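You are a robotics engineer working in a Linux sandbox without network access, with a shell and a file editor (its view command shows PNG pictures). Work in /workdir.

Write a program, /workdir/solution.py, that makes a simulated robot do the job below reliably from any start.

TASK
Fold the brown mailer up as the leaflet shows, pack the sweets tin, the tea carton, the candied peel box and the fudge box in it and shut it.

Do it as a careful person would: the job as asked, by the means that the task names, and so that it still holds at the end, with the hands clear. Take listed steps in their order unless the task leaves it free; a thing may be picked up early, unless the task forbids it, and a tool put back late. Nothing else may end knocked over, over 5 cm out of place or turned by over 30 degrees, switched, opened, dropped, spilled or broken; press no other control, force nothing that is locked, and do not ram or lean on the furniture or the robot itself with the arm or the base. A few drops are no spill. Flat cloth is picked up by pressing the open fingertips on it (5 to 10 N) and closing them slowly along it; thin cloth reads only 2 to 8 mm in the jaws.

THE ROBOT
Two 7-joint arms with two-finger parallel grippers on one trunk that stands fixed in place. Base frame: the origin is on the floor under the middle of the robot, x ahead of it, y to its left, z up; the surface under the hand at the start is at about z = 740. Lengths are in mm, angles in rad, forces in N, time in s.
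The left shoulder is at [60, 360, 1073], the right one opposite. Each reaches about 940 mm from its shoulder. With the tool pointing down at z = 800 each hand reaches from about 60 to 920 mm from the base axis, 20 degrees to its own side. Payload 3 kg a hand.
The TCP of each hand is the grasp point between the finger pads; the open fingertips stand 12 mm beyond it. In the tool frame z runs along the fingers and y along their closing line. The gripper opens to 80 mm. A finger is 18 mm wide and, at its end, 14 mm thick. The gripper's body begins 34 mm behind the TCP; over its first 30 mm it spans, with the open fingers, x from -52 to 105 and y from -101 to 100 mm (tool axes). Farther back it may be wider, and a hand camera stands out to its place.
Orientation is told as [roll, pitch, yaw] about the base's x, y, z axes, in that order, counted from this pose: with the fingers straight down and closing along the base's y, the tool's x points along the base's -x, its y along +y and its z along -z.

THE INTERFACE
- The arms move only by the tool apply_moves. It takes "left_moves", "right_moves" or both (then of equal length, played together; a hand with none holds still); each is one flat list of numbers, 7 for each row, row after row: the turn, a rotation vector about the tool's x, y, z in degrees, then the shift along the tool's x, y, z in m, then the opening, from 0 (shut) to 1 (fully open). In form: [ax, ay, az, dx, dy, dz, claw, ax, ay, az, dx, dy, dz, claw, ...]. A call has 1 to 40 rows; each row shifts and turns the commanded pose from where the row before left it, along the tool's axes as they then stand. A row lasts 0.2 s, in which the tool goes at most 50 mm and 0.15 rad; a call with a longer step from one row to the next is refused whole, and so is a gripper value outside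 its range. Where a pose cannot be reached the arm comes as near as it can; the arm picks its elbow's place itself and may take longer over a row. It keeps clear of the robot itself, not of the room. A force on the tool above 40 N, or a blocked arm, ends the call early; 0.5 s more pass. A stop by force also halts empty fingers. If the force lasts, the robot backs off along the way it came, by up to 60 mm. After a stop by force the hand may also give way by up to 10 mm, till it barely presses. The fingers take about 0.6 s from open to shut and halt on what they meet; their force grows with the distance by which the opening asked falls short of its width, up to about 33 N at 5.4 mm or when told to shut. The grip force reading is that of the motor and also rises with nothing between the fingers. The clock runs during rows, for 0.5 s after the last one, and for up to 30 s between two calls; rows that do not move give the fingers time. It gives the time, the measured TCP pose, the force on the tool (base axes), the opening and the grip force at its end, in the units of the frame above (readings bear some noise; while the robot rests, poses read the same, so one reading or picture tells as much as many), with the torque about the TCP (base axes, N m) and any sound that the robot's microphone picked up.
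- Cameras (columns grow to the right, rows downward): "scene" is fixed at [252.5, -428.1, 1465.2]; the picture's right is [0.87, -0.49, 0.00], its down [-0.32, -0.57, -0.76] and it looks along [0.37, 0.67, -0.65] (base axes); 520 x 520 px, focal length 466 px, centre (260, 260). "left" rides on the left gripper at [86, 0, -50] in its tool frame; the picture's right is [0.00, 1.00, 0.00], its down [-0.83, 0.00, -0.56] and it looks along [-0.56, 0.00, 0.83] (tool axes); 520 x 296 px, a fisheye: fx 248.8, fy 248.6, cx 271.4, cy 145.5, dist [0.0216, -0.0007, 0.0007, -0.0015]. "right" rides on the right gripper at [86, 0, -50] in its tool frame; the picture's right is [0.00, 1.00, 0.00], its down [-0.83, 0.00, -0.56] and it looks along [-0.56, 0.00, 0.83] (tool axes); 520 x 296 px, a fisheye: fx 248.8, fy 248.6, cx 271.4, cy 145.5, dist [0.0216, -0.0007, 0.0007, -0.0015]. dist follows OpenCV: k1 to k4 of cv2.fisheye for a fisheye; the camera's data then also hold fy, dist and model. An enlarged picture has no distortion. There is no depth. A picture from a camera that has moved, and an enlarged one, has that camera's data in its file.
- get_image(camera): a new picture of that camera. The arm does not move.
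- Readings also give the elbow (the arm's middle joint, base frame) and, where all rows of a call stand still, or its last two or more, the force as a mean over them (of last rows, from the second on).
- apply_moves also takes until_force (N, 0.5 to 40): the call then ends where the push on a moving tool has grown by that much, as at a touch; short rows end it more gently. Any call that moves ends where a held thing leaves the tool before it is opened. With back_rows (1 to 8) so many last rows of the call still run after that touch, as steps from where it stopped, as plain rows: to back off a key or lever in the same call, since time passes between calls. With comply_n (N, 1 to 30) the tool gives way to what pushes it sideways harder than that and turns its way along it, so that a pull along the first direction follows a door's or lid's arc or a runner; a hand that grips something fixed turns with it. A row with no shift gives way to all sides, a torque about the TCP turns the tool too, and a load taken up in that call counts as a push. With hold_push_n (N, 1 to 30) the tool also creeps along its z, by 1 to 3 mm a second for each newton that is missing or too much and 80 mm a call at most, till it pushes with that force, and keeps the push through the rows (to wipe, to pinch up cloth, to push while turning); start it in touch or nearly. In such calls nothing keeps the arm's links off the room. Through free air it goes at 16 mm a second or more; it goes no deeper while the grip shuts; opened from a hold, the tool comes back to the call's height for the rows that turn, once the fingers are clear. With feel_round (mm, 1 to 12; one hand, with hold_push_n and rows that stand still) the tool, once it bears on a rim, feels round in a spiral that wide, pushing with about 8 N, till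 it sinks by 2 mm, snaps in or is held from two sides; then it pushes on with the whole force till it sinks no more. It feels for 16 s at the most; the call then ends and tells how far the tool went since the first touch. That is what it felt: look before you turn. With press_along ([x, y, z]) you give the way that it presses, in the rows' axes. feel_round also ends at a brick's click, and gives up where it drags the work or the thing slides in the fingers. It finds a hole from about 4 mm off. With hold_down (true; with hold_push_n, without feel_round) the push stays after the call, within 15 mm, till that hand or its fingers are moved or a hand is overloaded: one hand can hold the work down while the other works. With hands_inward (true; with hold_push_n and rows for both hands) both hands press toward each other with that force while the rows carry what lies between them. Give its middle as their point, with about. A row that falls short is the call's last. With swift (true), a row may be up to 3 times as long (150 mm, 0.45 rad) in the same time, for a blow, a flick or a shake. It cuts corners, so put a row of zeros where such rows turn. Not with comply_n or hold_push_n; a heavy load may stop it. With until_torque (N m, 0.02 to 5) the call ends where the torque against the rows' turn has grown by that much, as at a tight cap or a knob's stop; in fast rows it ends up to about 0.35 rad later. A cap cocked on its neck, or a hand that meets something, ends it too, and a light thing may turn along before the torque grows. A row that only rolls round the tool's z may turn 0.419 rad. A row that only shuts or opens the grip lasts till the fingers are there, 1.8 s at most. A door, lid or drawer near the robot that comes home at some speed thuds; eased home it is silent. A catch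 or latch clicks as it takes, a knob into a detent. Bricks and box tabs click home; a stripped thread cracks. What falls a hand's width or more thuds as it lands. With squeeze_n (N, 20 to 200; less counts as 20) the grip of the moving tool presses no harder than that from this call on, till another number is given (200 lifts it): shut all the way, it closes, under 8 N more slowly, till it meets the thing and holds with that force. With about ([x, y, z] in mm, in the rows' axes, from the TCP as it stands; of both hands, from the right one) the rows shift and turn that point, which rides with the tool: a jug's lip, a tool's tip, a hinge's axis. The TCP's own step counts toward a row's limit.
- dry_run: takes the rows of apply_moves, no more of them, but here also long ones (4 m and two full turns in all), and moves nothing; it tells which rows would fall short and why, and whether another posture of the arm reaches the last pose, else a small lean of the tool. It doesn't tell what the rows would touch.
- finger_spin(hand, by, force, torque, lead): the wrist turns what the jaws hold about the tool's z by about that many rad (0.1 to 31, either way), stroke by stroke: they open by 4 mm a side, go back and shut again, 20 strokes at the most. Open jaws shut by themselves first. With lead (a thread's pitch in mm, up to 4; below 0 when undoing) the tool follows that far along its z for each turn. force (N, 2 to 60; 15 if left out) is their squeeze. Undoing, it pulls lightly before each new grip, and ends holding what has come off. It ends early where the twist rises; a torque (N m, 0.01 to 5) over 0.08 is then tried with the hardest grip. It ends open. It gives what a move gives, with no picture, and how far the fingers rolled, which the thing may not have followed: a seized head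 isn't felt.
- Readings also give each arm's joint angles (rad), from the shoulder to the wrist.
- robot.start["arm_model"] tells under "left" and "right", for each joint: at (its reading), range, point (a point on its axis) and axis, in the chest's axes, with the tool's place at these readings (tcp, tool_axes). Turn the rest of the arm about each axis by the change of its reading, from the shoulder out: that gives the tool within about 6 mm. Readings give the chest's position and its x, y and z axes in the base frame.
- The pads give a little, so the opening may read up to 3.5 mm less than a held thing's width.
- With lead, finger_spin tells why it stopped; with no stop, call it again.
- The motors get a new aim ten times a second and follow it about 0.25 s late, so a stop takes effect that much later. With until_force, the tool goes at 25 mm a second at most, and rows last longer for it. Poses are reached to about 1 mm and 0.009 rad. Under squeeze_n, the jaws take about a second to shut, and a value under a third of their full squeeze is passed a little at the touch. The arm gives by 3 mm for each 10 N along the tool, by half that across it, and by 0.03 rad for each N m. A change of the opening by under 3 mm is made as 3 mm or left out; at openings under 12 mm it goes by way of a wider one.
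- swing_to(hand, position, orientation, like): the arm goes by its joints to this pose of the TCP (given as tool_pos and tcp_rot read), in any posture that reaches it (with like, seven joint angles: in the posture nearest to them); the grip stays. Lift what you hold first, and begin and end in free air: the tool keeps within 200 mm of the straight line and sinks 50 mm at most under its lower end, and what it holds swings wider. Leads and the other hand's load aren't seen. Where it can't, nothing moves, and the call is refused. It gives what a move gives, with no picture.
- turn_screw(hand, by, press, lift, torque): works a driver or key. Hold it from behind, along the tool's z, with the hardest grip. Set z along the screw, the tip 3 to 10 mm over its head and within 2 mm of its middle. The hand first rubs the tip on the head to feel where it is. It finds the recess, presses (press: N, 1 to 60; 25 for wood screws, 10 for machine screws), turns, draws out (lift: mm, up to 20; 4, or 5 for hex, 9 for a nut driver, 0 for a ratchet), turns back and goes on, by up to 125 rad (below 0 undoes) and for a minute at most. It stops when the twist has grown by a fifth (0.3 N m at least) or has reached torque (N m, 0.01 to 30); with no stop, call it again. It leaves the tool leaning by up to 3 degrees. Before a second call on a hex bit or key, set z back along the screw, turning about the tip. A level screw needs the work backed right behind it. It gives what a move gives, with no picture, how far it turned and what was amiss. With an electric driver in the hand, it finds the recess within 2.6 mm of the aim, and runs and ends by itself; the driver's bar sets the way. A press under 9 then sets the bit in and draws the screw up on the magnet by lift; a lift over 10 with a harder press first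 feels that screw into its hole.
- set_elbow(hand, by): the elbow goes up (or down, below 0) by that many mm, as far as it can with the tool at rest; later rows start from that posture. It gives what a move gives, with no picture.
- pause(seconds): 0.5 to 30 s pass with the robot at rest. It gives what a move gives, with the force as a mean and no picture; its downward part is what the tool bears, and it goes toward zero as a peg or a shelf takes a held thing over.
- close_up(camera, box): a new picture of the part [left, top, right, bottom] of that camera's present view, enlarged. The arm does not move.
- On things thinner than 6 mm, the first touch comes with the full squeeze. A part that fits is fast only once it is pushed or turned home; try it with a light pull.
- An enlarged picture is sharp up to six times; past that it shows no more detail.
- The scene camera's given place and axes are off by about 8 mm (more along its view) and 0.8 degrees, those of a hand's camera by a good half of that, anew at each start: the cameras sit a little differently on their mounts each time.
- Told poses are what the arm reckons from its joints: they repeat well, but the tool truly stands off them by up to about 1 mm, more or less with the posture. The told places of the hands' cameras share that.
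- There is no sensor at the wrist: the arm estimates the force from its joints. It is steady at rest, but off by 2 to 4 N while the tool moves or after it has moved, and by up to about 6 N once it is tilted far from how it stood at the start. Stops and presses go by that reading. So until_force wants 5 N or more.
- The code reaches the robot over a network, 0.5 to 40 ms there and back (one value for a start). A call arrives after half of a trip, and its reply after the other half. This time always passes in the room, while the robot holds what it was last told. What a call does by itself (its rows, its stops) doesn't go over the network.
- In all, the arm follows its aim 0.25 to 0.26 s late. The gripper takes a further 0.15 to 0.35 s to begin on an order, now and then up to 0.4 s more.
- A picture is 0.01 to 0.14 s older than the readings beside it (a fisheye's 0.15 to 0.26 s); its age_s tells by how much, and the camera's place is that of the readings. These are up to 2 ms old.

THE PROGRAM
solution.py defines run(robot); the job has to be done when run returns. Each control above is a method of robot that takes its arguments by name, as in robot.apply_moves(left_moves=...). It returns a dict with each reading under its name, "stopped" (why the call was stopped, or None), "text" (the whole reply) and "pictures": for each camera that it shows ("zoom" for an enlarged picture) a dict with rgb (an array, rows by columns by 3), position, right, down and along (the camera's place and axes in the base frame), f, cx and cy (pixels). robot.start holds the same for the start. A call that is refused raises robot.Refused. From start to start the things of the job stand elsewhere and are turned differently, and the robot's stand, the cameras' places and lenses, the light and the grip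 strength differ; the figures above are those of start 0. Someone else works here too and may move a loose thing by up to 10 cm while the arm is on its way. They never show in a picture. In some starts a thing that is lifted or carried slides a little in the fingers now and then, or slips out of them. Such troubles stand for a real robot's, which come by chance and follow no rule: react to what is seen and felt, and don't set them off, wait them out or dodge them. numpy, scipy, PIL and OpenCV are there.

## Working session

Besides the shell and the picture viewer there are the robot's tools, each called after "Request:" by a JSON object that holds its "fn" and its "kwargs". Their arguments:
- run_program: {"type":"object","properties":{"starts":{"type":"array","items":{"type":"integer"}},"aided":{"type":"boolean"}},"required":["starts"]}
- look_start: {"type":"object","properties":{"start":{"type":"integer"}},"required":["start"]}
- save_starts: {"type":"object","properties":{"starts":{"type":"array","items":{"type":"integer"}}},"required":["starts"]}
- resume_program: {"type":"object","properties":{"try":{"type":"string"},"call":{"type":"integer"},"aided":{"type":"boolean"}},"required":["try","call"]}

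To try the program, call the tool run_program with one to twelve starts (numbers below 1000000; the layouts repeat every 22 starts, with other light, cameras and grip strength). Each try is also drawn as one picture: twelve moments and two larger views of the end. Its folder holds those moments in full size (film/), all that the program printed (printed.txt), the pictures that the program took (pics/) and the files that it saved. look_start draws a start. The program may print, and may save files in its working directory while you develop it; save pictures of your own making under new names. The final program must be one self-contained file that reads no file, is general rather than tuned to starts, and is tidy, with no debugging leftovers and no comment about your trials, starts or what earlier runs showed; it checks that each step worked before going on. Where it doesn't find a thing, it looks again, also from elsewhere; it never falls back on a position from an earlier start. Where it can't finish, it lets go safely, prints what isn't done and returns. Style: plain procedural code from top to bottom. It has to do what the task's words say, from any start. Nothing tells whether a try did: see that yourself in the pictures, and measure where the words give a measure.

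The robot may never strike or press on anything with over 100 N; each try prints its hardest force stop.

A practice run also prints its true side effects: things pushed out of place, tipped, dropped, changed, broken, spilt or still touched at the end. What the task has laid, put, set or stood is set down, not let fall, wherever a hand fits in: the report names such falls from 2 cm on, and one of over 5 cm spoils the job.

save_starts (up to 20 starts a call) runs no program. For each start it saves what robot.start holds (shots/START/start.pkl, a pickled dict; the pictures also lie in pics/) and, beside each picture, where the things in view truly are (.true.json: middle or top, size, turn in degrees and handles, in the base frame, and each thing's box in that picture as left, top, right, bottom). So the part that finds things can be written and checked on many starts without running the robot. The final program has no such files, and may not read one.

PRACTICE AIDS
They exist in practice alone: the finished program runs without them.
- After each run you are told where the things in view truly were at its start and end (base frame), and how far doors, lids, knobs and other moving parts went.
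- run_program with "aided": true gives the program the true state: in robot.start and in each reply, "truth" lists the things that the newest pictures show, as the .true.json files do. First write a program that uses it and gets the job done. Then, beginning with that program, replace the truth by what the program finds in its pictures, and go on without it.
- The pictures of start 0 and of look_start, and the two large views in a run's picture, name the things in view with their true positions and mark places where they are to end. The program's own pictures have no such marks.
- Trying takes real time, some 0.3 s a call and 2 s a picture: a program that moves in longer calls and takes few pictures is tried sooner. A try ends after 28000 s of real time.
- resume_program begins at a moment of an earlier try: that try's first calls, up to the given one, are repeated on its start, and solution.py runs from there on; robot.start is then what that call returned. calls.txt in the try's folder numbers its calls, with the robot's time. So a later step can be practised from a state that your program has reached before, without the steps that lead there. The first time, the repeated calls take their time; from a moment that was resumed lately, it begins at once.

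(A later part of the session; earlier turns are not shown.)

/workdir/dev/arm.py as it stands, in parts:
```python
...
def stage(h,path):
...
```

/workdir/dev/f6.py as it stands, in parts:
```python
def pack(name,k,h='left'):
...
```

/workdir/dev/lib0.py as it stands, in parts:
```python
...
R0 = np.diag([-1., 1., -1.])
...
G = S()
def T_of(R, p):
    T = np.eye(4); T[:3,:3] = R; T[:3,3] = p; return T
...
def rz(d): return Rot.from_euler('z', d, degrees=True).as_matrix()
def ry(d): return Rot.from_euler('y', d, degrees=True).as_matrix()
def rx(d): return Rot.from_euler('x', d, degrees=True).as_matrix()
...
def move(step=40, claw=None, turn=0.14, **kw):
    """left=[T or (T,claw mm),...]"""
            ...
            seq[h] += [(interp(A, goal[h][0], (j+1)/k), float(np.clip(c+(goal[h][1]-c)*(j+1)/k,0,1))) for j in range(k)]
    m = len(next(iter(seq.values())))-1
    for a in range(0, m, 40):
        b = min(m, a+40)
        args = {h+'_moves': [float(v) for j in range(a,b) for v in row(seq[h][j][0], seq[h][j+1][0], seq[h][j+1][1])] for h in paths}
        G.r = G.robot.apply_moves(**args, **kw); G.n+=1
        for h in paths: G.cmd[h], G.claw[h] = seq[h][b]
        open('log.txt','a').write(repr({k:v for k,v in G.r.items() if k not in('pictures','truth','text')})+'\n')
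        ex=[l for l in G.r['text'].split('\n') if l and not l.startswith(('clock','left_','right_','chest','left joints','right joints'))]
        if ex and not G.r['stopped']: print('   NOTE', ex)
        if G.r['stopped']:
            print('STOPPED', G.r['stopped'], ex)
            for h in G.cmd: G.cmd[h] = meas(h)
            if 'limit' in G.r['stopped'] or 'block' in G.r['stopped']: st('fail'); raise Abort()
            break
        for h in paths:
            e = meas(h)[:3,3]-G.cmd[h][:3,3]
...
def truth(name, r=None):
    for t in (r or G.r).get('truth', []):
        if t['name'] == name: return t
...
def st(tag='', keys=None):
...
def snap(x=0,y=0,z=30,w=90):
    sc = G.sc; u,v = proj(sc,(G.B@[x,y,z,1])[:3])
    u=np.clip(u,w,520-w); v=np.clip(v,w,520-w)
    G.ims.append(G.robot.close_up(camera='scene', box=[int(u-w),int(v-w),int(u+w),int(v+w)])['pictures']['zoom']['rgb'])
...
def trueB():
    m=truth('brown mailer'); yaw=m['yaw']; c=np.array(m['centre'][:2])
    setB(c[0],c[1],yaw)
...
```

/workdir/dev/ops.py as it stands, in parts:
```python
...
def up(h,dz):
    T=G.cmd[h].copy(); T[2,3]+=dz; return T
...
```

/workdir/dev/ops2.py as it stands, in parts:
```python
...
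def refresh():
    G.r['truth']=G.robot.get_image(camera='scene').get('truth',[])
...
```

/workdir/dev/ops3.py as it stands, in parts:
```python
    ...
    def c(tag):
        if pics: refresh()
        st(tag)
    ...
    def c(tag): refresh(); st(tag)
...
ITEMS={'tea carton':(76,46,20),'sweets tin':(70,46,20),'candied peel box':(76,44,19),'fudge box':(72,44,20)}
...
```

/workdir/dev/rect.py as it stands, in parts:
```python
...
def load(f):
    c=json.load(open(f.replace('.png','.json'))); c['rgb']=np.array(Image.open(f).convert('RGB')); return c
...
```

View /workdir/runs/064_start4/film.png

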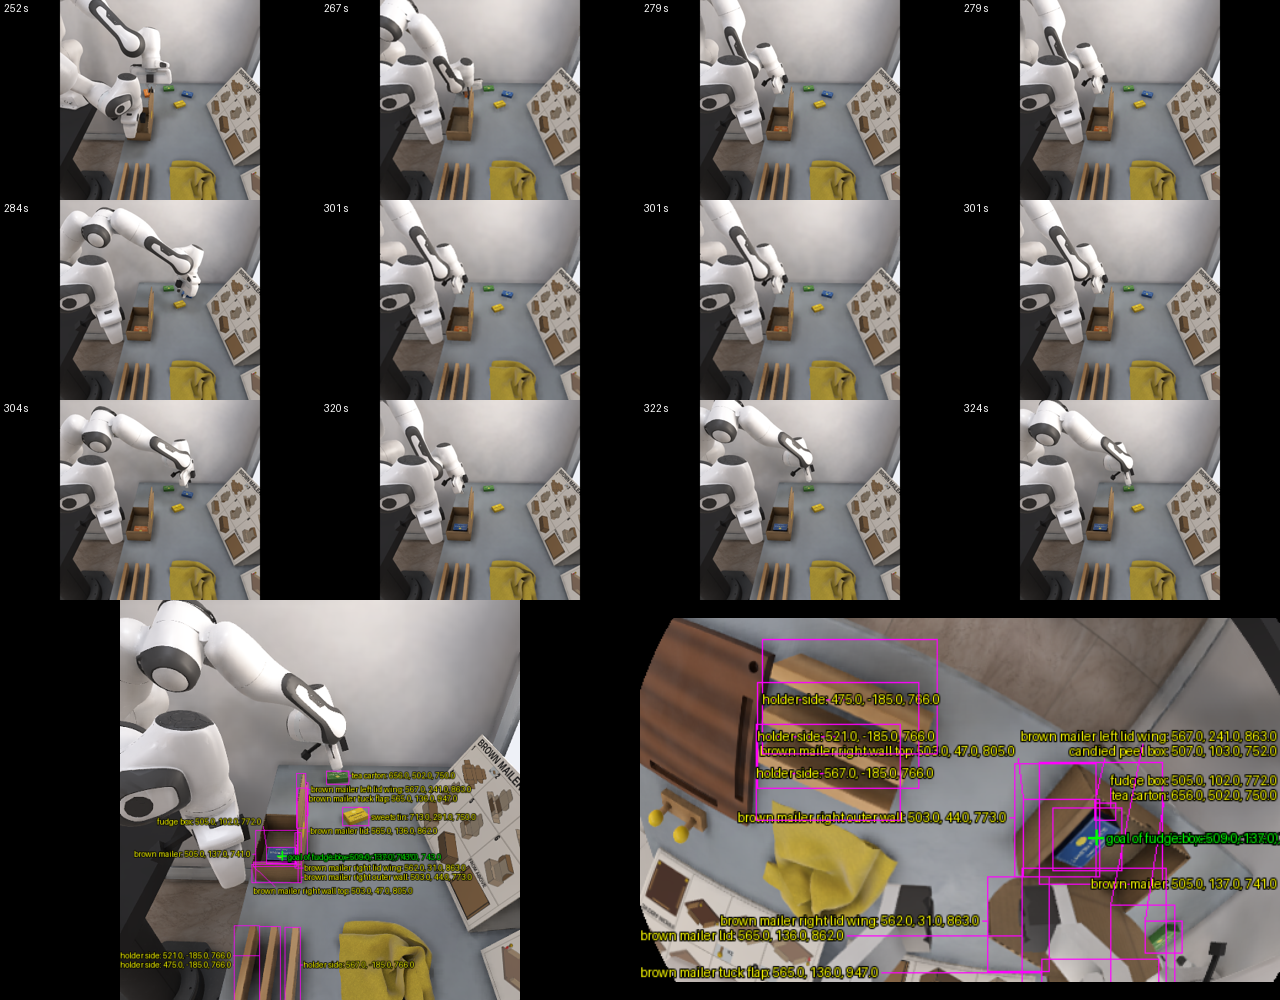

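```bash
cd /workdir; tail -3 runs/064_start4/log.txt | cut -c1-900; ls runs/064_start4/film runs/064_start4/pics | tail -30; cat dev/wall.py
```

```text
{'stopped': None, 'clock': 320.0, 'left_tool_pos': [494.4, 337.2, 861.3], 'left_tcp_rot': [0.002, -0.277, -0.022], 'left_force': [2.5, -0.8, 0.2], 'left_ft_torque': [-0.11, 0.3, -0.17], 'left_opening': 48.6, 'left_gripper_force': 0.0, 'left_joint angles': [0.609, 0.094, -0.466, 2.766, 0.379, 0.017, -0.251], 'left_elbow': [165.9, 332.0, 1381.0], 'right_tool_pos': [441.5, -82.0, 972.1], 'right_tcp_rot': [0.003, 0.006, 0.506], 'right_force': [0.3, 0.6, 0.6], 'right_ft_torque': [-0.02, 0.16, -0.05], 'right_opening': 30.4, 'right_gripper_force': 0.0, 'right_joint angles': [0.278, -0.086, 0.351, 2.442, 0.047, 0.785, 0.089], 'right_elbow': [100.1, -319.0, 1394.1], "left joints allow a turn about the tool's z of": [4.712, -2.967], 'chest position': [-0.0, -0.2, 1073.2], 'chest axes': [[1.0, 0.0001, 0.0], [-0.0001, 1.0, 0.0002], [0.0, -0.0002, 1.0]]}
{'stopped': None, 'clock': 322.4, 'left_tool_pos': [653.4, 501.1, 841.4], 'left_tcp_rot': [0.002, -0.279, 0.136], 'left_force': [-0.8, -4.2, 0.1], 'left_ft_torque': [-0.12, 0.11, 0.37], 'left_opening': 48.6, 'left_gripper_force': 0.0, 'left_joint angles': [0.635, 0.709, -0.838, 2.086, 1.154, 0.51, -0.881], 'left_elbow': [296.0, 262.0, 1277.0], 'right_tool_pos': [441.5, -81.8, 972.1], 'right_tcp_rot': [0.004, 0.007, 0.506], 'right_force': [-0.1, 1.4, 1.1], 'right_ft_torque': [0.0, 0.08, -0.04], 'right_opening': 30.4, 'right_gripper_force': 0.1, 'right_joint angles': [0.278, -0.086, 0.351, 2.442, 0.047, 0.787, 0.089], 'right_elbow': [100.1, -319.0, 1394.1], 'chest position': [-0.0, -0.0, 1073.2], 'chest axes': [[1.0, -0.0001, 0.0], [0.0001, 1.0, 0.0], [0.0, 0.0, 1.0]]}
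{'stopped': 'stopped in row 4 (left hand): the force on the tool passed its limit at 40 N (the readings are from after the stop); the commanded pose is now the measured one', 'clock': 324.1, 'left_tool_pos': [652.4, 501.5, 814.7], 'left_tcp_rot': [0.005, -0.281, 0.138], 'left_force': [1.0, -1.8, 0.9], 'left_ft_torque': [-0.02, 0.16, 0.17], 'left_opening': 67.5, 'left_gripper_force': 0.1, 'left_joint angles': [0.585, 0.752, -0.771, 2.065, 1.215, 0.473, -0.927], 'left_elbow': [308.1, 264.9, 1263.0], 'right_tool_pos': [441.4, -81.7, 972.1], 'right_tcp_rot': [0.004, 0.007, 0.506], 'right_force': [-0.6, 0.5, 1.1], 'right_ft_torque': [0.08, 0.05, -0.17], 'right_opening': 30.4, 'right_gripper_force': 0.0, 'right_joint angles': [0.278, -0.086, 0.351, 2.442, 0.047, 0.787, 0.089], 'right_elbow': [100.1, -319.0, 1394.1], "left joints allow a turn about the tool's z of": [4.363, -2.967], 'chest posi
04_284s.png
05_301s.png
06_301s.png
07_301s.png
08_304s.png
09_320s.png
10_322s.png
11_324s.png

runs/064_start4/pics:
259_zoom.json
259_zoom.png
260_scene.json
260_scene.png
261_scene.json
261_scene.png
263_scene.json
263_scene.png
272_scene.json
272_scene.png
273_zoom.json
273_zoom.png
275_scene.json
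275_scene.png
283_scene.json
283_scene.png
284_zoom.json
284_zoom.png
286_scene.json
286_scene.png
import sys,pickle; sys.path.insert(0,'dev')
from rect import *
ims=[]
for i in (4,9,10,5):
    c=pickle.load(open(f'shots/{i}/start.pkl','rb'))['pictures']['scene']
    row=[]
    for z in (740,0):
        xr=(-850,-250); yr=(100,900) ; sc=0.75
        im=rectify(c,0,0,-90,xr,yr,sc,z).copy()
        for y in range(450,850,50):
            u=int((-y-xr[0])*sc); cv2.line(im,(u,0),(u,14),(255,0,0)); cv2.putText(im,str(y),(u-14,26),0,0.4,(255,0,0))
            for x in range(200,900,100): cv2.circle(im,(u,int((yr[1]-x)*sc)),1,(255,0,0),-1)
        row.append(im)
    ims.append(np.vstack(row))
Image.fromarray(np.hstack(ims)).save('pics/b.png')
```

```bash
cd /workdir; cat dev/rect.py; python3 - <<'EOF'
from PIL import Image
a=Image.open('runs/064_start4/film/11_324s.png'); print(a.size)
b=Image.open('runs/064_start4/pics/286_scene.png')
W=Image.new('RGB',(1400,700))
W.paste(a.crop((230,80,370,220)).resize((700,700),Image.LANCZOS),(0,0))
W.paste(b.crop((230,80,370,220)).resize((700,700),Image.LANCZOS),(700,0))
W.save('pics/a.png')
EOF
```

```text
import numpy as np, cv2, json
from PIL import Image
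def load(f):
    c=json.load(open(f.replace('.png','.json'))); c['rgb']=np.array(Image.open(f).convert('RGB')); return c
def project(c,P):
    d=P-np.array(c['position']); x=d@np.array(c['right']); y=d@np.array(c['down']); z=d@np.array(c['along'])
    if c.get('model')=='fisheye':
        r=np.hypot(x,y)+1e-9; th=np.arctan2(r,z); k=c['dist']; td=th*(1+k[0]*th**2+k[1]*th**4+k[2]*th**6+k[3]*th**8)
        return c['f']*td*x/r+c['cx'], c['fy']*td*y/r+c['cy']
    return c['f']*x/z+c['cx'], c['f']*y/z+c['cy']
def rectify(c,cx,cy,yaw,xr,yr,s,z=743):
    a=np.radians(yaw); X,Y=np.meshgrid(np.arange(xr[0],xr[1],1/s),np.arange(yr[1],yr[0],-1/s))
    P=np.stack([cx+X*np.cos(a)-Y*np.sin(a),cy+X*np.sin(a)+Y*np.cos(a),np.full_like(X,z)],-1)
    u,v=project(c,P)
    return cv2.remap(c['rgb'],(u-0.5).astype('f4'),(v-0.5).astype('f4'),cv2.INTER_CUBIC)
def grid(im,xr,yr,s,step=20):
    im=im.copy()
    for x in range(int(np.ceil(xr[0]/step))*step,xr[1],step):
        for y in range(int(np.ceil(yr[0]/step))*step,yr[1],step):
            cv2.circle(im,(int((x-xr[0])*s),int((yr[1]-y)*s)),1,(255,0,0),-1)
        cv2.putText(im,str(x),(int((x-xr[0])*s)-10,12),0,0.4,(255,255,0))
    for y in range(int(np.ceil(yr[0]/step))*step,yr[1],step):
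        cv2.putText(im,str(y),(0,int((yr[1]-y)*s)+4),0,0.4,(255,255,0))
    return im
(640, 400)
```

View /workdir/pics/a.png

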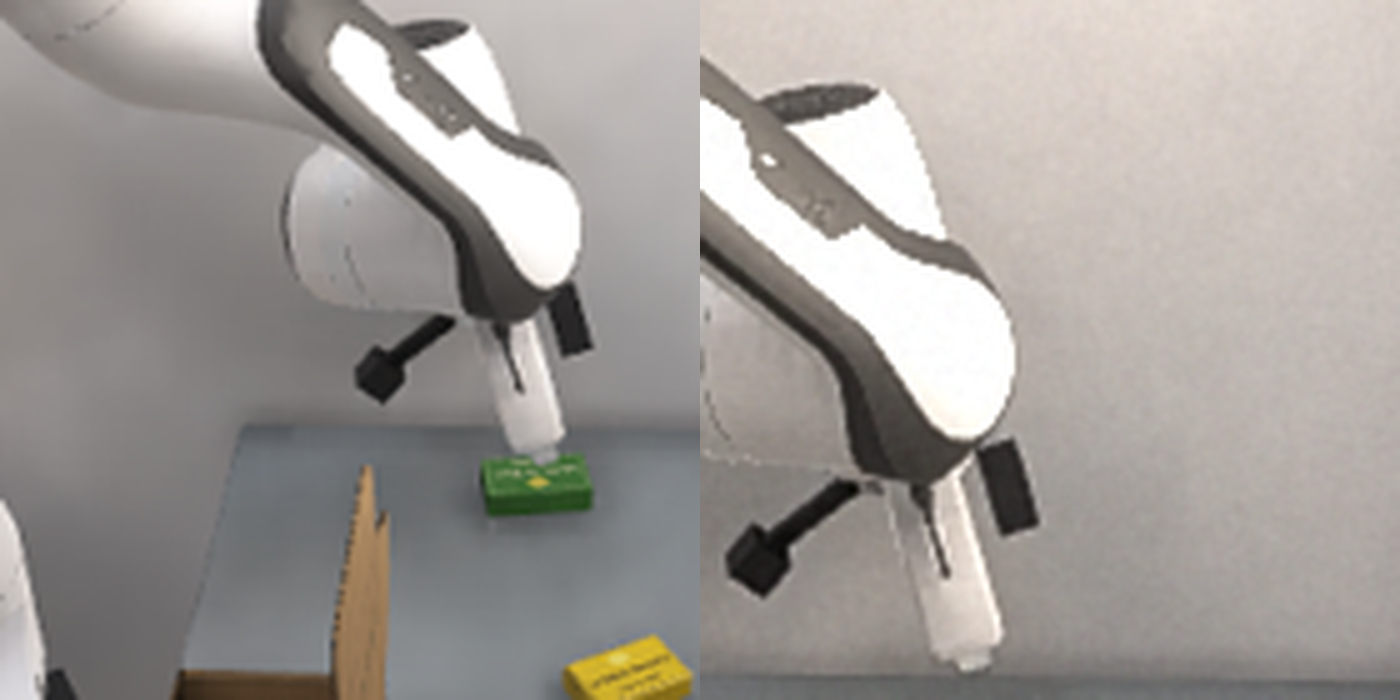

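```bash
cd /workdir; cat > dev/f7.py <<'EOF'
exec(open('/workdir/dev/f6.py').read().split('def main')[0])
def main(robot):
    refresh(); trueB(); st('start'); G.tr=G.r['truth']
    P=lambda x,y,z: T_of(rz(0)@R0,[x,y,740+z+12])
    stage('left',[P(560,470,150),P(560,520,150),P(560,520,10)])
    for z in (150,80,50,10):
        move(left=[P(560,470,z)],step=30); f0=np.array(G.r['left_force'])
        move(left=[P(560,520,z)],step=3,until_force=6)
        print(z,G.r['left_tool_pos'],np.array(G.r['left_force'])-f0)
        move(left=[P(560,470,z)],step=30)
    move(left=[P(560,470,100)],step=30)
    Image.fromarray(robot.get_image(camera='left')['pictures']['left']['rgb']).save('w.png')
    refresh()
    pack('sweets tin',1); snap(0,0,30,80)
EOF
sh dev/mk.sh lib0.py ops.py ops2.py ops3.py arm.py f7.py
```

```text
(no output)
```

Request:
{"fn": "resume_program", "kwargs": {"try": "064_start4", "call": 241, "aided": true}}

```text
start 4: the program ran to its end; ended at 361 s after 29 calls; force stops 2, the hardest at 52 N; side effects: fudge box was let fall 2 cm into its place; picture: runs/065_start4/film.png
truly, at the start (base frame, mm): brown mailer middle [512.0, 138.0, 741.0], turned -94.0 degrees; sweets tin middle [727.0, 327.0, 750.0], turned 27.0 degrees; brown mailer inside top [516.0, 138.0, 743.0], turned -94.0 degrees; tea carton middle [656.0, 502.0, 750.0], turned -172.0 degrees; candied peel box middle [506.0, 443.0, 749.0], turned -76.0 degrees; fudge box middle [786.0, 435.0, 750.0], turned 158.0 degrees; brown mailer right outer wall middle [504.0, 13.0, 741.0], turned to -0.0 degrees (shut 90.0, open 0.0); brown mailer right wall top middle [502.0, -21.0, 741.0], turned to 0.0 degrees (shut 90.0, open 0.0); brown mailer right inner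 wall middle [500.0, -56.0, 741.0], turned to 0.0 degrees (shut 90.0, open 0.0); brown mailer right back ear middle [594.0, 16.0, 741.0], turned to 0.0 degrees (shut 90.0, open 0.0); brown mailer right front ear middle [416.0, 28.0, 741.0], turned to -0.0 degrees (shut 90.0, open 0.0); brown mailer back wall middle [603.0, 132.0, 741.0], turned to -0.0 degrees (shut 90.0, open 0.0); holder side middle [521.0, -185.0, 766.0], turned -90.0 degrees; holder side middle [567.0, -185.0, 766.0], turned -90.0 degrees; holder side middle [475.0, -185.0, 766.0], turned -90.0 degrees; brown mailer right lid wing middle [685.0, 22.0, 741.0], turned to 0.0 degrees (shut 90.0, open 0.0)
truly, at the end (base frame, mm): brown mailer middle [505.0, 137.0, 741.0], turned -91.0 degrees; sweets tin middle [509.0, 170.0, 753.0], turned 179.0 degrees; brown mailer inside top [509.0, 137.0, 743.0], turned -91.0 degrees; tea carton middle [656.0, 502.0, 750.0], turned -172.0 degrees; candied peel box middle [507.0, 103.0, 752.0], turned 179.0 degrees; fudge box middle [787.0, 437.0, 750.0], turned 155.0 degrees; brown mailer left lid wing middle [567.0, 241.0, 863.0], turned to 0.4 degrees (shut 90.0, open 0.0); brown mailer left wall top middle [506.0, 227.0, 805.0], turned to 79.6 degrees (shut 90.0, open 0.0); brown mailer left outer wall middle [507.0, 231.0, 773.0], turned to 89.6 degrees (shut 90.0, open 0.0); brown mailer left front ear middle [473.0, 228.0, 772.0], turned to 89.5 degrees (shut 90.0, open 0.0); brown mailer left inner wall middle [506.0, 224.0, 775.0], turned to 99.6 degrees (shut 90.0, open 0.0); brown mailer right lid wing middle [562.0, 31.0, 863.0], turned to 0.0 degrees (shut 90.0, open 0.0); brown mailer lid middle [565.0, 136.0, 862.0], turned to 0.4 degrees (shut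 90.0, open 0.0); brown mailer right wall top middle [503.0, 47.0, 805.0], turned to 80.1 degrees (shut 90.0, open 0.0); brown mailer front wall middle [445.0, 138.0, 773.0], turned to 89.3 degrees (shut 90.0, open 0.0); brown mailer tuck flap middle [565.0, 136.0, 947.0], turned to 0.6 degrees (shut 90.0, open 0.0)
truly, parts that move: brown mailer right outer wall turns from 90 (shut) to 0 (open) degrees: -0 at the start, -0 to 89.6 on the way, 89.6 at the end; brown mailer right wall top turns from 90 (shut) to 0 (open) degrees: 0 at the start, 0 to 80.1 on the way, 80.1 at the end; brown mailer right inner wall turns from 90 (shut) to 0 (open) degrees: 0 at the start, 0 to 99.1 on the way, 99.1 at the end; brown mailer right back ear turns from 90 (shut) to 0 (open) degrees: 0 at the start, 0 to 89.5 on the way, 89.5 at the end; brown mailer right front ear turns from 90 (shut) to 0 (open) degrees: -0 at the start, -0 to -0 on the way, -0 at the end; brown mailer back wall turns from 90 (shut) to 0 (open) degrees: -0 at the start, -0 to 89.3 on the way, 89.3 at the end; brown mailer right lid wing turns from 90 (shut) to 0 (open) degrees: 0 at the start, 0 to 0 on the way, 0 at the end; brown mailer left lid wing turns from 90 (shut) to 0 (open) degrees: 0.4 at the start, 0.4 to 0.4 on the way, 0.4 at the end
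hardest at 52 N']
   NOTE ['stops so far: 2, the hardest at 52 N']
STOPPED stopped in row 13 (left hand): the force on the tool changed by as much as was asked; the commanded pose now lies on the row's line, as far along as the tool got ['stops so far: 2, the hardest at 52 N', "stopped in row 13 (left hand): the force on the tool changed by as much as was asked; the commanded pose now lies on the row's line, as far along as the tool got"]
50 [559.8, 500.0, 801.9] [ 1.  -2.2 -0.6]
   NOTE ['stops so far: 2, the hardest at 52 N']
   NOTE ['stops so far: 2, the hardest at 52 N']
STOPPED stopped in row 13 (left hand): the force on the tool changed by as much as was asked; the commanded pose now lies on the row's line, as far along as the tool got ['stops so far: 2, the hardest at 52 N', "stopped in row 13 (left hand): the force on the tool changed by as much as was asked; the commanded pose now lies on the row's line, as far along as the tool got"]
10 [560.5, 500.2, 762.0] [-0.4 -1.1  0.7]
   NOTE ['stops so far: 2, the hardest at 52 N']
   NOTE ['stops so far: 2, the hardest at 52 N']
  swing left cost 0.3 cpu 0.5 t 5.4 dq 0.04 err [-0.1 -0.1 -0.5] 
[713.0, 291.0, 750.0] 29.0 [713.0, 291.0, 750.0] 29.0
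   NOTE ['stops so far: 2, the hardest at 52 N']
   NOTE ['stops so far: 2, the hardest at 52 N']
[grip] t=348.4 |l [-157.7  205.4    9.6] F[1 1 1] o45.4/24 |r [219.7 -59.9 220.3] F[-1  0 -1] o30.4/0 bw=89 low=90 rwt=80 liw=100 lwt=80 row=90 M[-0.  0.  1.] -91/0
   NOTE ['stops so far: 2, the hardest at 52 N']
[over] t=355.4 |l [-32.4   2.7  94.6] F[-1  2  0] o45.4/26 |r [219.7 -60.  220.2] F[-2 -1  0] o30.4/0 lwt=80 liw=100 low=90 bw=89 fw=89 lfe=90 tf=1 rwt=80 M[-0.  0.  1.] -91/0
   NOTE ['stops so far: 2, the hardest at 52 N']
   NOTE ['stops so far: 2, the hardest at 52 N']
[low] t=357.6 |l [-32.7   3.4  19.5] F[0 2 2] o45.4/26 |r [219.8 -60.  220.3] F[-1 -1  0] o30.4/0 liw=100 low=90 bw=89 fw=89 lfe=90 lwt=80 riw=99 row=90 rwt=80 M[-0.  0.  1.] -91/0
   NOTE ['stops so far: 2, the hardest at 52 N']
[open] t=358.9 |l [-32.8   3.4  19.5] F[-1  3  0] o50.6/0 |r [219.7 -59.9 220.3] F[-1 -1  0] o30.4/0 liw=100 low=90 bw=89 fw=89 lfe=90 lwt=80 riw=99 row=90 rwt=80 M[-0.  0.  1.] -91/0
   NOTE ['stops so far: 2, the hardest at 52 N']
sweets tin (array([-33.1,   3.4,  13. ]), np.float64(270.0), 0)
[out] t=361.3 |l [-200.   -10.1  110. ] F[0 3 0] o50.6/0 |r [219.3 -59.9 220.4] F[-1 -1  0] o30.4/0 lwt=80 low=90 lfe=90 liw=100 rwt=80 fw=89 tf=1 M[-0.  0.  1.] -91/0
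```

```bash
cd /workdir; grep -v NOTE runs/065_start4/printed.txt | cut -c1-260 | head -12; cat runs/065_start4/calls.txt | tail -52 | tr '\n' ';'
```

```text
[start] t=316.7 |l [-366.9  247.8   75.9] F[ 5 -1  0] o49.3/0 |r [219.4 -59.7 220.1] F[ 0 -1  0] o30.4/0 rwt=80 row=90 riw=99 tf=1 rbe=90 bw=89 M[-0.  0.  1.] -91/0
  swing left cost 0.1 cpu 0.1 t 1.9 dq 0.04 err [0.3 0.5 0. ] 
STOPPED stopped in row 13 (left hand): the force on the tool changed by as much as was asked; the commanded pose now lies on the row's line, as far along as the tool got ['stops so far: 2, the hardest at 52 N', "stopped in row 13 (left hand): the force on the 
150 [560.1, 500.1, 901.8] [ 0.9 -1.1 -1.3]
STOPPED stopped in row 13 (left hand): the force on the tool changed by as much as was asked; the commanded pose now lies on the row's line, as far along as the tool got ['stops so far: 2, the hardest at 52 N', "stopped in row 13 (left hand): the force on the 
80 [559.7, 500.0, 831.7] [-0.3 -0.4 -2.1]
STOPPED stopped in row 13 (left hand): the force on the tool changed by as much as was asked; the commanded pose now lies on the row's line, as far along as the tool got ['stops so far: 2, the hardest at 52 N', "stopped in row 13 (left hand): the force on the 
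50 [559.8, 500.0, 801.9] [ 1.  -2.2 -0.6]
STOPPED stopped in row 13 (left hand): the force on the tool changed by as much as was asked; the commanded pose now lies on the row's line, as far along as the tool got ['stops so far: 2, the hardest at 52 N', "stopped in row 13 (left hand): the force on the 
10 [560.5, 500.2, 762.0] [-0.4 -1.1  0.7]
  swing left cost 0.3 cpu 0.5 t 5.4 dq 0.04 err [-0.1 -0.1 -0.5] 
[713.0, 291.0, 750.0] 29.0 [713.0, 291.0, 750.0] 29.0
219 278.5 s get_image;220 284.2 s swing_to;221 284.2 s get_image;222 286.1 s apply_moves;223 287.6 s apply_moves;224 294.6 s apply_moves;225 295.7 s apply_moves;226 296.8 s apply_moves;227 298.7 s apply_moves;228 301.1 s apply_moves;229 301.1 s get_image;230 301.1 s close_up;231 304.2 s swing_to;232 304.2 s get_image;233 306.1 s apply_moves;234 307.9 s apply_moves;235 310.0 s apply_moves;236 311.2 s apply_moves;237 312.3 s apply_moves;238 314.6 s apply_moves;239 316.7 s apply_moves;240 316.7 s get_image;241 316.7 s close_up;242 316.7 s get_image;243 316.7 s get_image;244 318.6 s swing_to;245 319.2 s apply_moves;246 322.3 s apply_moves;247 323.2 s apply_moves;248 324.3 s apply_moves;249 327.5 s apply_moves;250 328.4 s apply_moves;251 329.1 s apply_moves;252 332.1 s apply_moves;253 333.0 s apply_moves;254 333.9 s apply_moves;255 337.1 s apply_moves;256 337.9 s apply_moves;257 339.1 s apply_moves;258 339.1 s get_image;259 339.2 s get_image;260 344.5 s swing_to;261 344.5 s get_image;262 346.4 s apply_moves;263 348.4 s apply_moves;264 355.4 s apply_moves;265 356.5 s apply_moves;266 357.6 s apply_moves;267 358.9 s apply_moves;268 361.3 s apply_moves;269 361.3 s get_image;270 361.3 s close_up;
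```

View /workdir/runs/065_start4/film.png

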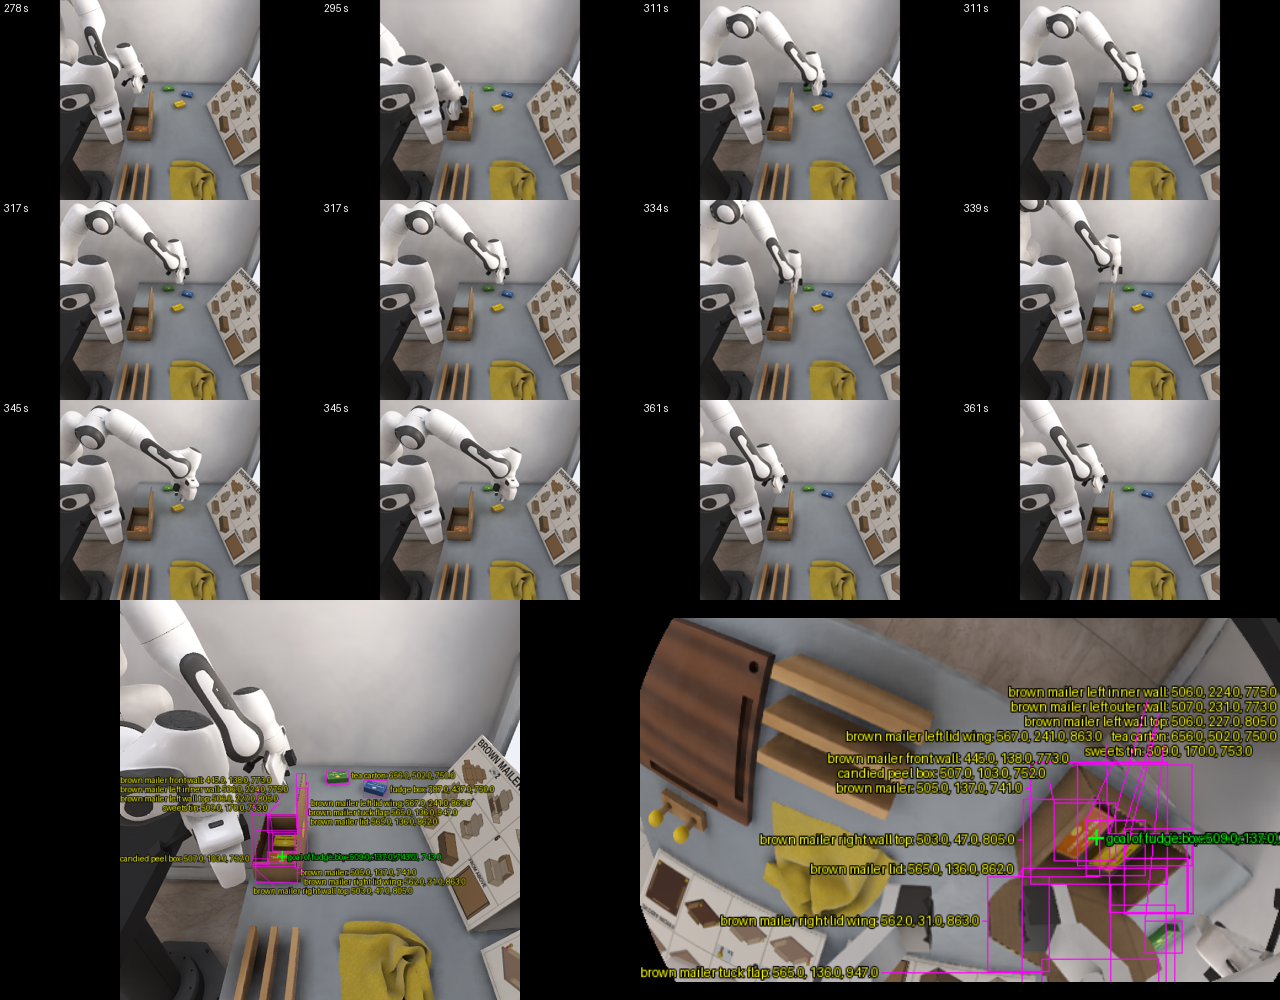

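```bash
cd /workdir; cat > dev/items.py <<'EOF'
import json,glob,numpy as np
for i in range(20):
    T={}; rack=[]
    for f in glob.glob(f'shots/{i}/pics/*.true.json'):
        d=json.load(open(f)); d=d if isinstance(d,list) else d.get('things',d)
        for t in d:
            T[t['name']]=t
            if t['name']=='holder side': rack.append(t['centre'])
    wall=np.mean([r[1] for r in rack])+787 if rack else np.nan
    edge=min(r[0] for r in rack)-47 if rack else np.nan
    s=f'{i:2d} edge {edge:.0f} wall {wall:.0f} '
    for n in ('sweets tin','tea carton','candied peel box','fudge box'):
        t=T.get(n)
        s+= f"| {n[:3]} {t['centre'][0]:.0f},{t['centre'][1]:.0f} a{(t['yaw']+90)%180-90:4.0f} dw{wall-t['centre'][1]:4.0f} " if t else f'| {n[:3]} unseen '
    print(s)
EOF
python3 dev/items.py
```

```text
 0 edge nan wall nan | swe 402,426 a  32 dw nan | tea 516,421 a -43 dw nan | can 775,338 a -84 dw nan | fud 625,376 a  46 dw nan 
 1 edge nan wall nan | swe 633,286 a  19 dw nan | tea 424,451 a  10 dw nan | can 514,452 a  70 dw nan | fud 674,453 a -32 dw nan 
 2 edge 520 wall 602 | swe 544,437 a  -1 dw 165 | tea 644,496 a  43 dw 106 | can 753,469 a  83 dw 133 | fud 745,365 a  -1 dw 237 
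 3 edge 328 wall 702 | swe 398,614 a  36 dw  88 | tea 526,605 a -81 dw  97 | can 636,611 a -54 dw  91 | fud 610,477 a -76 dw 225 
 4 edge 428 wall 602 | swe 727,327 a  27 dw 275 | tea 656,502 a   8 dw 100 | can 506,443 a -76 dw 159 | fud 786,435 a -22 dw 167 
 5 edge nan wall nan | swe 437,539 a -26 dw nan | tea 450,412 a -26 dw nan | can 604,364 a -32 dw nan | fud 546,528 a -35 dw nan 
 6 edge nan wall nan | swe 428,394 a  53 dw nan | tea 401,521 a  87 dw nan | can 532,490 a -78 dw nan | fud 650,528 a -11 dw nan 
 7 edge 428 wall 552 | swe 487,434 a -44 dw 118 | tea 794,498 a  18 dw  54 | can 626,461 a -33 dw  91 | fud 758,399 a -88 dw 153 
 8 edge nan wall nan | swe 551,457 a -47 dw nan | tea 676,316 a  57 dw nan | can 775,293 a  22 dw nan | fud 714,434 a  54 dw nan 
 9 edge nan wall nan | swe 452,483 a -45 dw nan | tea 575,464 a   3 dw nan | can 614,247 a -63 dw nan | fud 474,391 a -24 dw nan 
10 edge nan wall nan | swe 458,418 a  -6 dw nan | tea 593,450 a  13 dw nan | can 608,344 a  64 dw nan | fud 752,388 a -13 dw nan 
11 edge nan wall nan | swe 634,483 a -75 dw nan | tea 682,384 a  62 dw nan | can 470,471 a -87 dw nan | fud 543,373 a  20 dw nan 
12 edge 258 wall 220 | swe 700,-66 a -23 dw 286 | tea 766,4 a -50 dw 216 | can 863,-293 a -83 dw 513 | fud 846,-113 a  32 dw 333 
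13 edge nan wall nan | swe 317,517 a -66 dw nan | tea 555,521 a -33 dw nan | can 560,403 a -52 dw nan | fud 401,422 a -80 dw nan 
14 edge nan wall nan | swe 412,448 a  50 dw nan | tea 711,418 a -86 dw nan | can 599,446 a -36 dw nan | fud 690,531 a  75 dw nan 
15 edge nan wall nan | swe 337,406 a  65 dw nan | tea 447,463 a -48 dw nan | can 666,384 a -74 dw nan | fud 552,399 a  86 dw nan 
16 edge nan wall nan | swe 840,-138 a  45 dw nan | tea 869,-42 a -47 dw nan | can 749,-11 a  72 dw nan | fud 843,-251 a -36 dw nan 
17 edge nan wall nan | swe 428,457 a  76 dw nan | tea 628,462 a  42 dw nan | can 612,355 a  -4 dw nan | fud 756,414 a   4 dw nan 
18 edge 420 wall 552 | swe 402,455 a  -6 dw  97 | tea 414,338 a  25 dw 214 | can 592,313 a  77 dw 239 | fud 697,381 a  32 dw 171 
19 edge nan wall nan | swe 491,375 a -18 dw nan | tea 506,478 a -90 dw nan | can 650,467 a -75 dw nan | fud 769,449 a  81 dw nan 
```

```bash
cd /workdir; sed -i "s/'left joints','right joints'))/'left joints','right joints','stops so far'))/" dev/lib0.py; cat > dev/f8.py <<'EOF'
exec(open('/workdir/dev/f6.py').read().split('def main')[0])
def drag_out(name,h='left'):
    t=truth(name); L,w,hh=ITEMS[name]; a=(t['yaw']+90)%180-90; c=t['centre']
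    I=T_of(rz(a),[c[0]+2.5,c[1],740])
    def P(u,z,roll,dy=0,pad=40):
        """pad of the +x finger at u,z"""
        R=ry(roll)@rx(20)@rz(90)@R0
        return T_of(np.eye(3),[0,dy,0])@I@T_of(R,np.array([u,0,z])-pad*ry(roll)[:,0]-12*R[:,2])
    path=[P(L/2+6,70,10),P(L/2+6,10,10),P(L/2-2,10,10),P(L/2-0.5,10,0)]
    stage(h,path+[P(L/2,12,0,-70)])
    move(**{h:path[:1]},claw=80); refresh()
    move(**{h:path[1:2]},step=20); st('side')
    move(**{h:path[2:]},step=8); st('straddle')
    move(**{h:[path[-1]]*2},claw=0); st('grip')
    move(**{h:[P(L/2-0.5,12,0),P(L/2-0.5,12,0,-70),P(L/2-0.5,10.5,0,-70)]},step=20); st('out')
    move(**{h:[G.cmd[h]]*2},claw=80)
    move(**{h:[up(h,70)]},step=30); refresh(); print(truth(name))
def main(robot):
    refresh(); trueB(); st('start'); G.tr=G.r['truth']
    pack('fudge box',2); snap(0,0,30,80)
    drag_out('tea carton')
    pack('tea carton',3); snap(0,0,30,80)
EOF
sh dev/mk.sh lib0.py ops.py ops2.py ops3.py arm.py f8.py
```

```text
(no output)
```

Request:
{"fn": "resume_program", "kwargs": {"try": "065_start4", "call": 270, "aided": true}}

```text
start 4: the program ran to its end; ended at 413 s after 29 calls; force stops 1, the hardest at 40 N; side effects: gift box left roll is still touched; gift tea is still touched; picture: runs/066_start4/film.png
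truly, at the start (base frame, mm): brown mailer middle [512.0, 138.0, 741.0], turned -94.0 degrees; sweets tin middle [727.0, 327.0, 750.0], turned 27.0 degrees; brown mailer inside top [516.0, 138.0, 743.0], turned -94.0 degrees; tea carton middle [656.0, 502.0, 750.0], turned -172.0 degrees; candied peel box middle [506.0, 443.0, 749.0], turned -76.0 degrees; fudge box middle [786.0, 435.0, 750.0], turned 158.0 degrees; brown mailer right outer wall middle [504.0, 13.0, 741.0], turned to -0.0 degrees (shut 90.0, open 0.0); brown mailer right wall top middle [502.0, -21.0, 741.0], turned to 0.0 degrees (shut 90.0, open 0.0); brown mailer right inner wall middle [500.0, -56.0, 741.0], turned to 0.0 degrees (shut 90.0, open 0.0); brown mailer right back ear middle [594.0, 16.0, 741.0], turned to 0.0 degrees (shut 90.0, open 0.0); brown mailer right front ear middle [416.0, 28.0, 741.0], turned to -0.0 degrees (shut 90.0, open 0.0); brown mailer back wall middle [603.0, 132.0, 741.0], turned to -0.0 degrees (shut 90.0, open 0.0); holder side middle [521.0, -185.0, 766.0], turned -90.0 degrees; holder side middle [567.0, -185.0, 766.0], turned -90.0 degrees; holder side middle [475.0, -185.0, 766.0], turned -90.0 degrees; brown mailer right lid wing middle [685.0, 22.0, 741.0], turned to 0.0 degrees (shut 90.0, open 0.0)
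truly, at the end (base frame, mm): brown mailer middle [496.0, 110.0, 741.0], turned -93.0 degrees; sweets tin middle [501.0, 141.0, 753.0], turned 176.0 degrees; brown mailer inside top [500.0, 110.0, 743.0], turned -93.0 degrees; tea carton middle [509.0, 169.0, 803.0], turned -1.0 degrees; candied peel box middle [497.0, 74.0, 752.0], turned 177.0 degrees; fudge box middle [496.0, 73.0, 772.0], turned 177.0 degrees; brown mailer left wall top middle [500.0, 200.0, 804.0], turned to 94.3 degrees (shut 90.0, open 0.0); brown mailer left inner wall middle [500.0, 197.0, 773.0], turned to 86.1 degrees (shut 90.0, open 0.0); brown mailer left outer wall middle [501.0, 203.0, 773.0], turned to 89.6 degrees (shut 90.0, open 0.0); brown mailer left front ear middle [467.0, 202.0, 772.0], turned to 89.5 degrees (shut 90.0, open 0.0); brown mailer left lid wing middle [560.0, 212.0, 863.0], turned to 1.2 degrees (shut 90.0, open 0.0); brown mailer back wall middle [555.0, 107.0, 773.0], turned to 89.4 degrees (shut 90.0, open 0.0); brown mailer lid middle [555.0, 107.0, 862.0], turned to 0.3 degrees (shut 90.0, open 0.0); brown mailer front wall middle [436.0, 113.0, 773.0], turned to 89.3 degrees (shut 90.0, open 0.0); brown mailer right wall top middle [491.0, 20.0, 805.0], turned to 80.1 degrees (shut 90.0, open 0.0); brown mailer right inner wall middle [491.0, 24.0, 775.0], turned to 99.1 degrees (shut 90.0, open 0.0)
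truly, parts that move: brown mailer right outer wall turns from 90 (shut) to 0 (open) degrees: -0 at the start, -0 to 89.6 on the way, 89.6 at the end; brown mailer right wall top turns from 90 (shut) to 0 (open) degrees: 0 at the start, 0 to 80.1 on the way, 80.1 at the end; brown mailer right inner wall turns from 90 (shut) to 0 (open) degrees: 0 at the start, 0 to 99.1 on the way, 99.1 at the end; brown mailer right back ear turns from 90 (shut) to 0 (open) degrees: 0 at the start, 0 to 0 on the way, 0 at the end; brown mailer right front ear turns from 90 (shut) to 0 (open) degrees: -0 at the start, -0 to -0 on the way, -0 at the end; brown mailer back wall turns from 90 (shut) to 0 (open) degrees: -0 at the start, -0 to 89.4 on the way, 89.4 at the end; brown mailer right lid wing turns from 90 (shut) to 0 (open) degrees: 0 at the start, 0 to 0 on the way, 0 at the end; brown mailer tuck flap turns from 90 (shut) to 0 (open) degrees: 0.6 at the start, 0.6 to 0.6 on the way, 0.6 at the end
4/0 rwt=80 riw=99 row=90 bw=89 fw=89 tf=1 lwt=80 liw=100 M[-0.  0.  1.] -91/0
[low] t=376.1 |l [33.2  3.2 38.4] F[2 1 2] o43.5/25 |r [219.7 -60.  220.3] F[-2 -1 -1] o30.4/0 riw=99 rwt=80 row=90 bw=89 fw=89 liw=100 lwt=80 low=90 M[-0.  0.  1.] -91/0
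[open] t=378.0 |l [33.2  3.2 38.6] F[ 2  2 -1] o49.3/0 |r [219.7 -59.9 220.3] F[-2 -1 -1] o30.4/0 riw=99 rwt=80 row=90 bw=89 fw=89 liw=100 lwt=80 low=90 M[-0.  0.  1.] -91/0
fudge box (array([36. ,  2.6, 32. ]), np.float64(270.0), 0)
[out] t=380.7 |l [-199.8  -10.3  110. ] F[1 3 0] o49.3/0 |r [219.9 -59.7 220.2] F[ 0 -1  0] o30.4/0 lwt=80 low=90 lfe=90 liw=100 rwt=80 fw=89 tf=1 M[-0.  0.  1.] -91/0
  swing left cost 0.1 cpu 0.1 t 3.1 dq 0.00 err [-0.1  0.2 -0.6] 
[side] t=386.0 |l [-369.   151.7   17.2] F[0 2 0] o80.0/0 |r [219.7 -59.8 220.3] F[-1 -1  0] o30.4/0 rwt=80 row=90 riw=99 tf=1 l=-1 llw=-1 M[-0.  0.  1.] -91/0
[straddle] t=387.1 |l [-366.3  145.3   10.1] F[0 2 1] o80.0/0 |r [219.8 -59.6 220.3] F[-1 -1  0] o30.4/0 rwt=80 row=90 riw=99 tf=1 l=-1 llw=-1 M[-0.  0.  1.] -91/0
[grip] t=388.9 |l [-367.2  145.3   10.1] F[-1  2  0] o74.2/25 |r [219.7 -59.7 220.3] F[-1 -1  1] o30.4/0 rwt=80 row=90 riw=99 tf=1 l=-1 llw=-1 M[-0.  0.  1.] -91/0
[out] t=390.6 |l [-297.1  147.2   10.4] F[-1  2  0] o74.2/25 |r [219.8 -59.8 220.3] F[-1 -1  0] o30.4/0 rwt=80 tf=1 row=90 riw=99 llw=1 M[31.2 -9.5  1. ] -94/0
{'name': 'tea carton', 'centre': [656.0, 432.0, 750.0], 'size': [76.0, 46.0, 20.0], 'yaw': -172.0, 'tilt': 0, 'foot_top_z': [740.0, 760.0]}
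  swing left cost 0.4 cpu 0.3 t 7.9 dq 0.06 err [-0.1 -0.1  0.1] 
[656.0, 432.0, 750.0] -172.0 [656.0, 432.0, 750.0] -172.0
[grip] t=404.2 |l [-297.5  145.8    9.9] F[0 1 1] o44.8/24 |r [219.7 -59.7 220.3] F[ 0 -2  0] o30.4/0 rwt=80 tf=1 row=90 riw=99 l=1 llw=1 M[31.2 -9.5  1. ] -94/0
[over] t=411.7 |l [-32.4   3.1  95.1] F[0 2 0] o44.8/25 |r [219.6 -59.7 220.2] F[-2  1  0] o30.4/0 lwt=80 llw=1 liw=100 low=90 l=1 lfe=90 bw=89 fw=89 tf=1 rwt=80 M[31.2 -9.5  1. ] -94/0
STOPPED stopped in row 2 (left hand): the force on the tool passed its limit at 40 N (the readings are from after the stop); the commanded pose is now the measured one ['stopped in row 2 (left hand): the force on the tool passed its limit at 40 N (the readings are from after the stop); the commanded pose is now the measured one']
[fail] t=412.8 |l [-33.1   3.1  63.7] F[0 0 5] o44.8/24 |r [219.7 -59.7 220.3] F[-1  0  0] o30.4/0 lwt=94 liw=86 low=90 lfe=90 llw=1 bw=89 fw=89 rwt=80 riw=99 M[27.2 -8.5  1. ] -93/0
aborted
```

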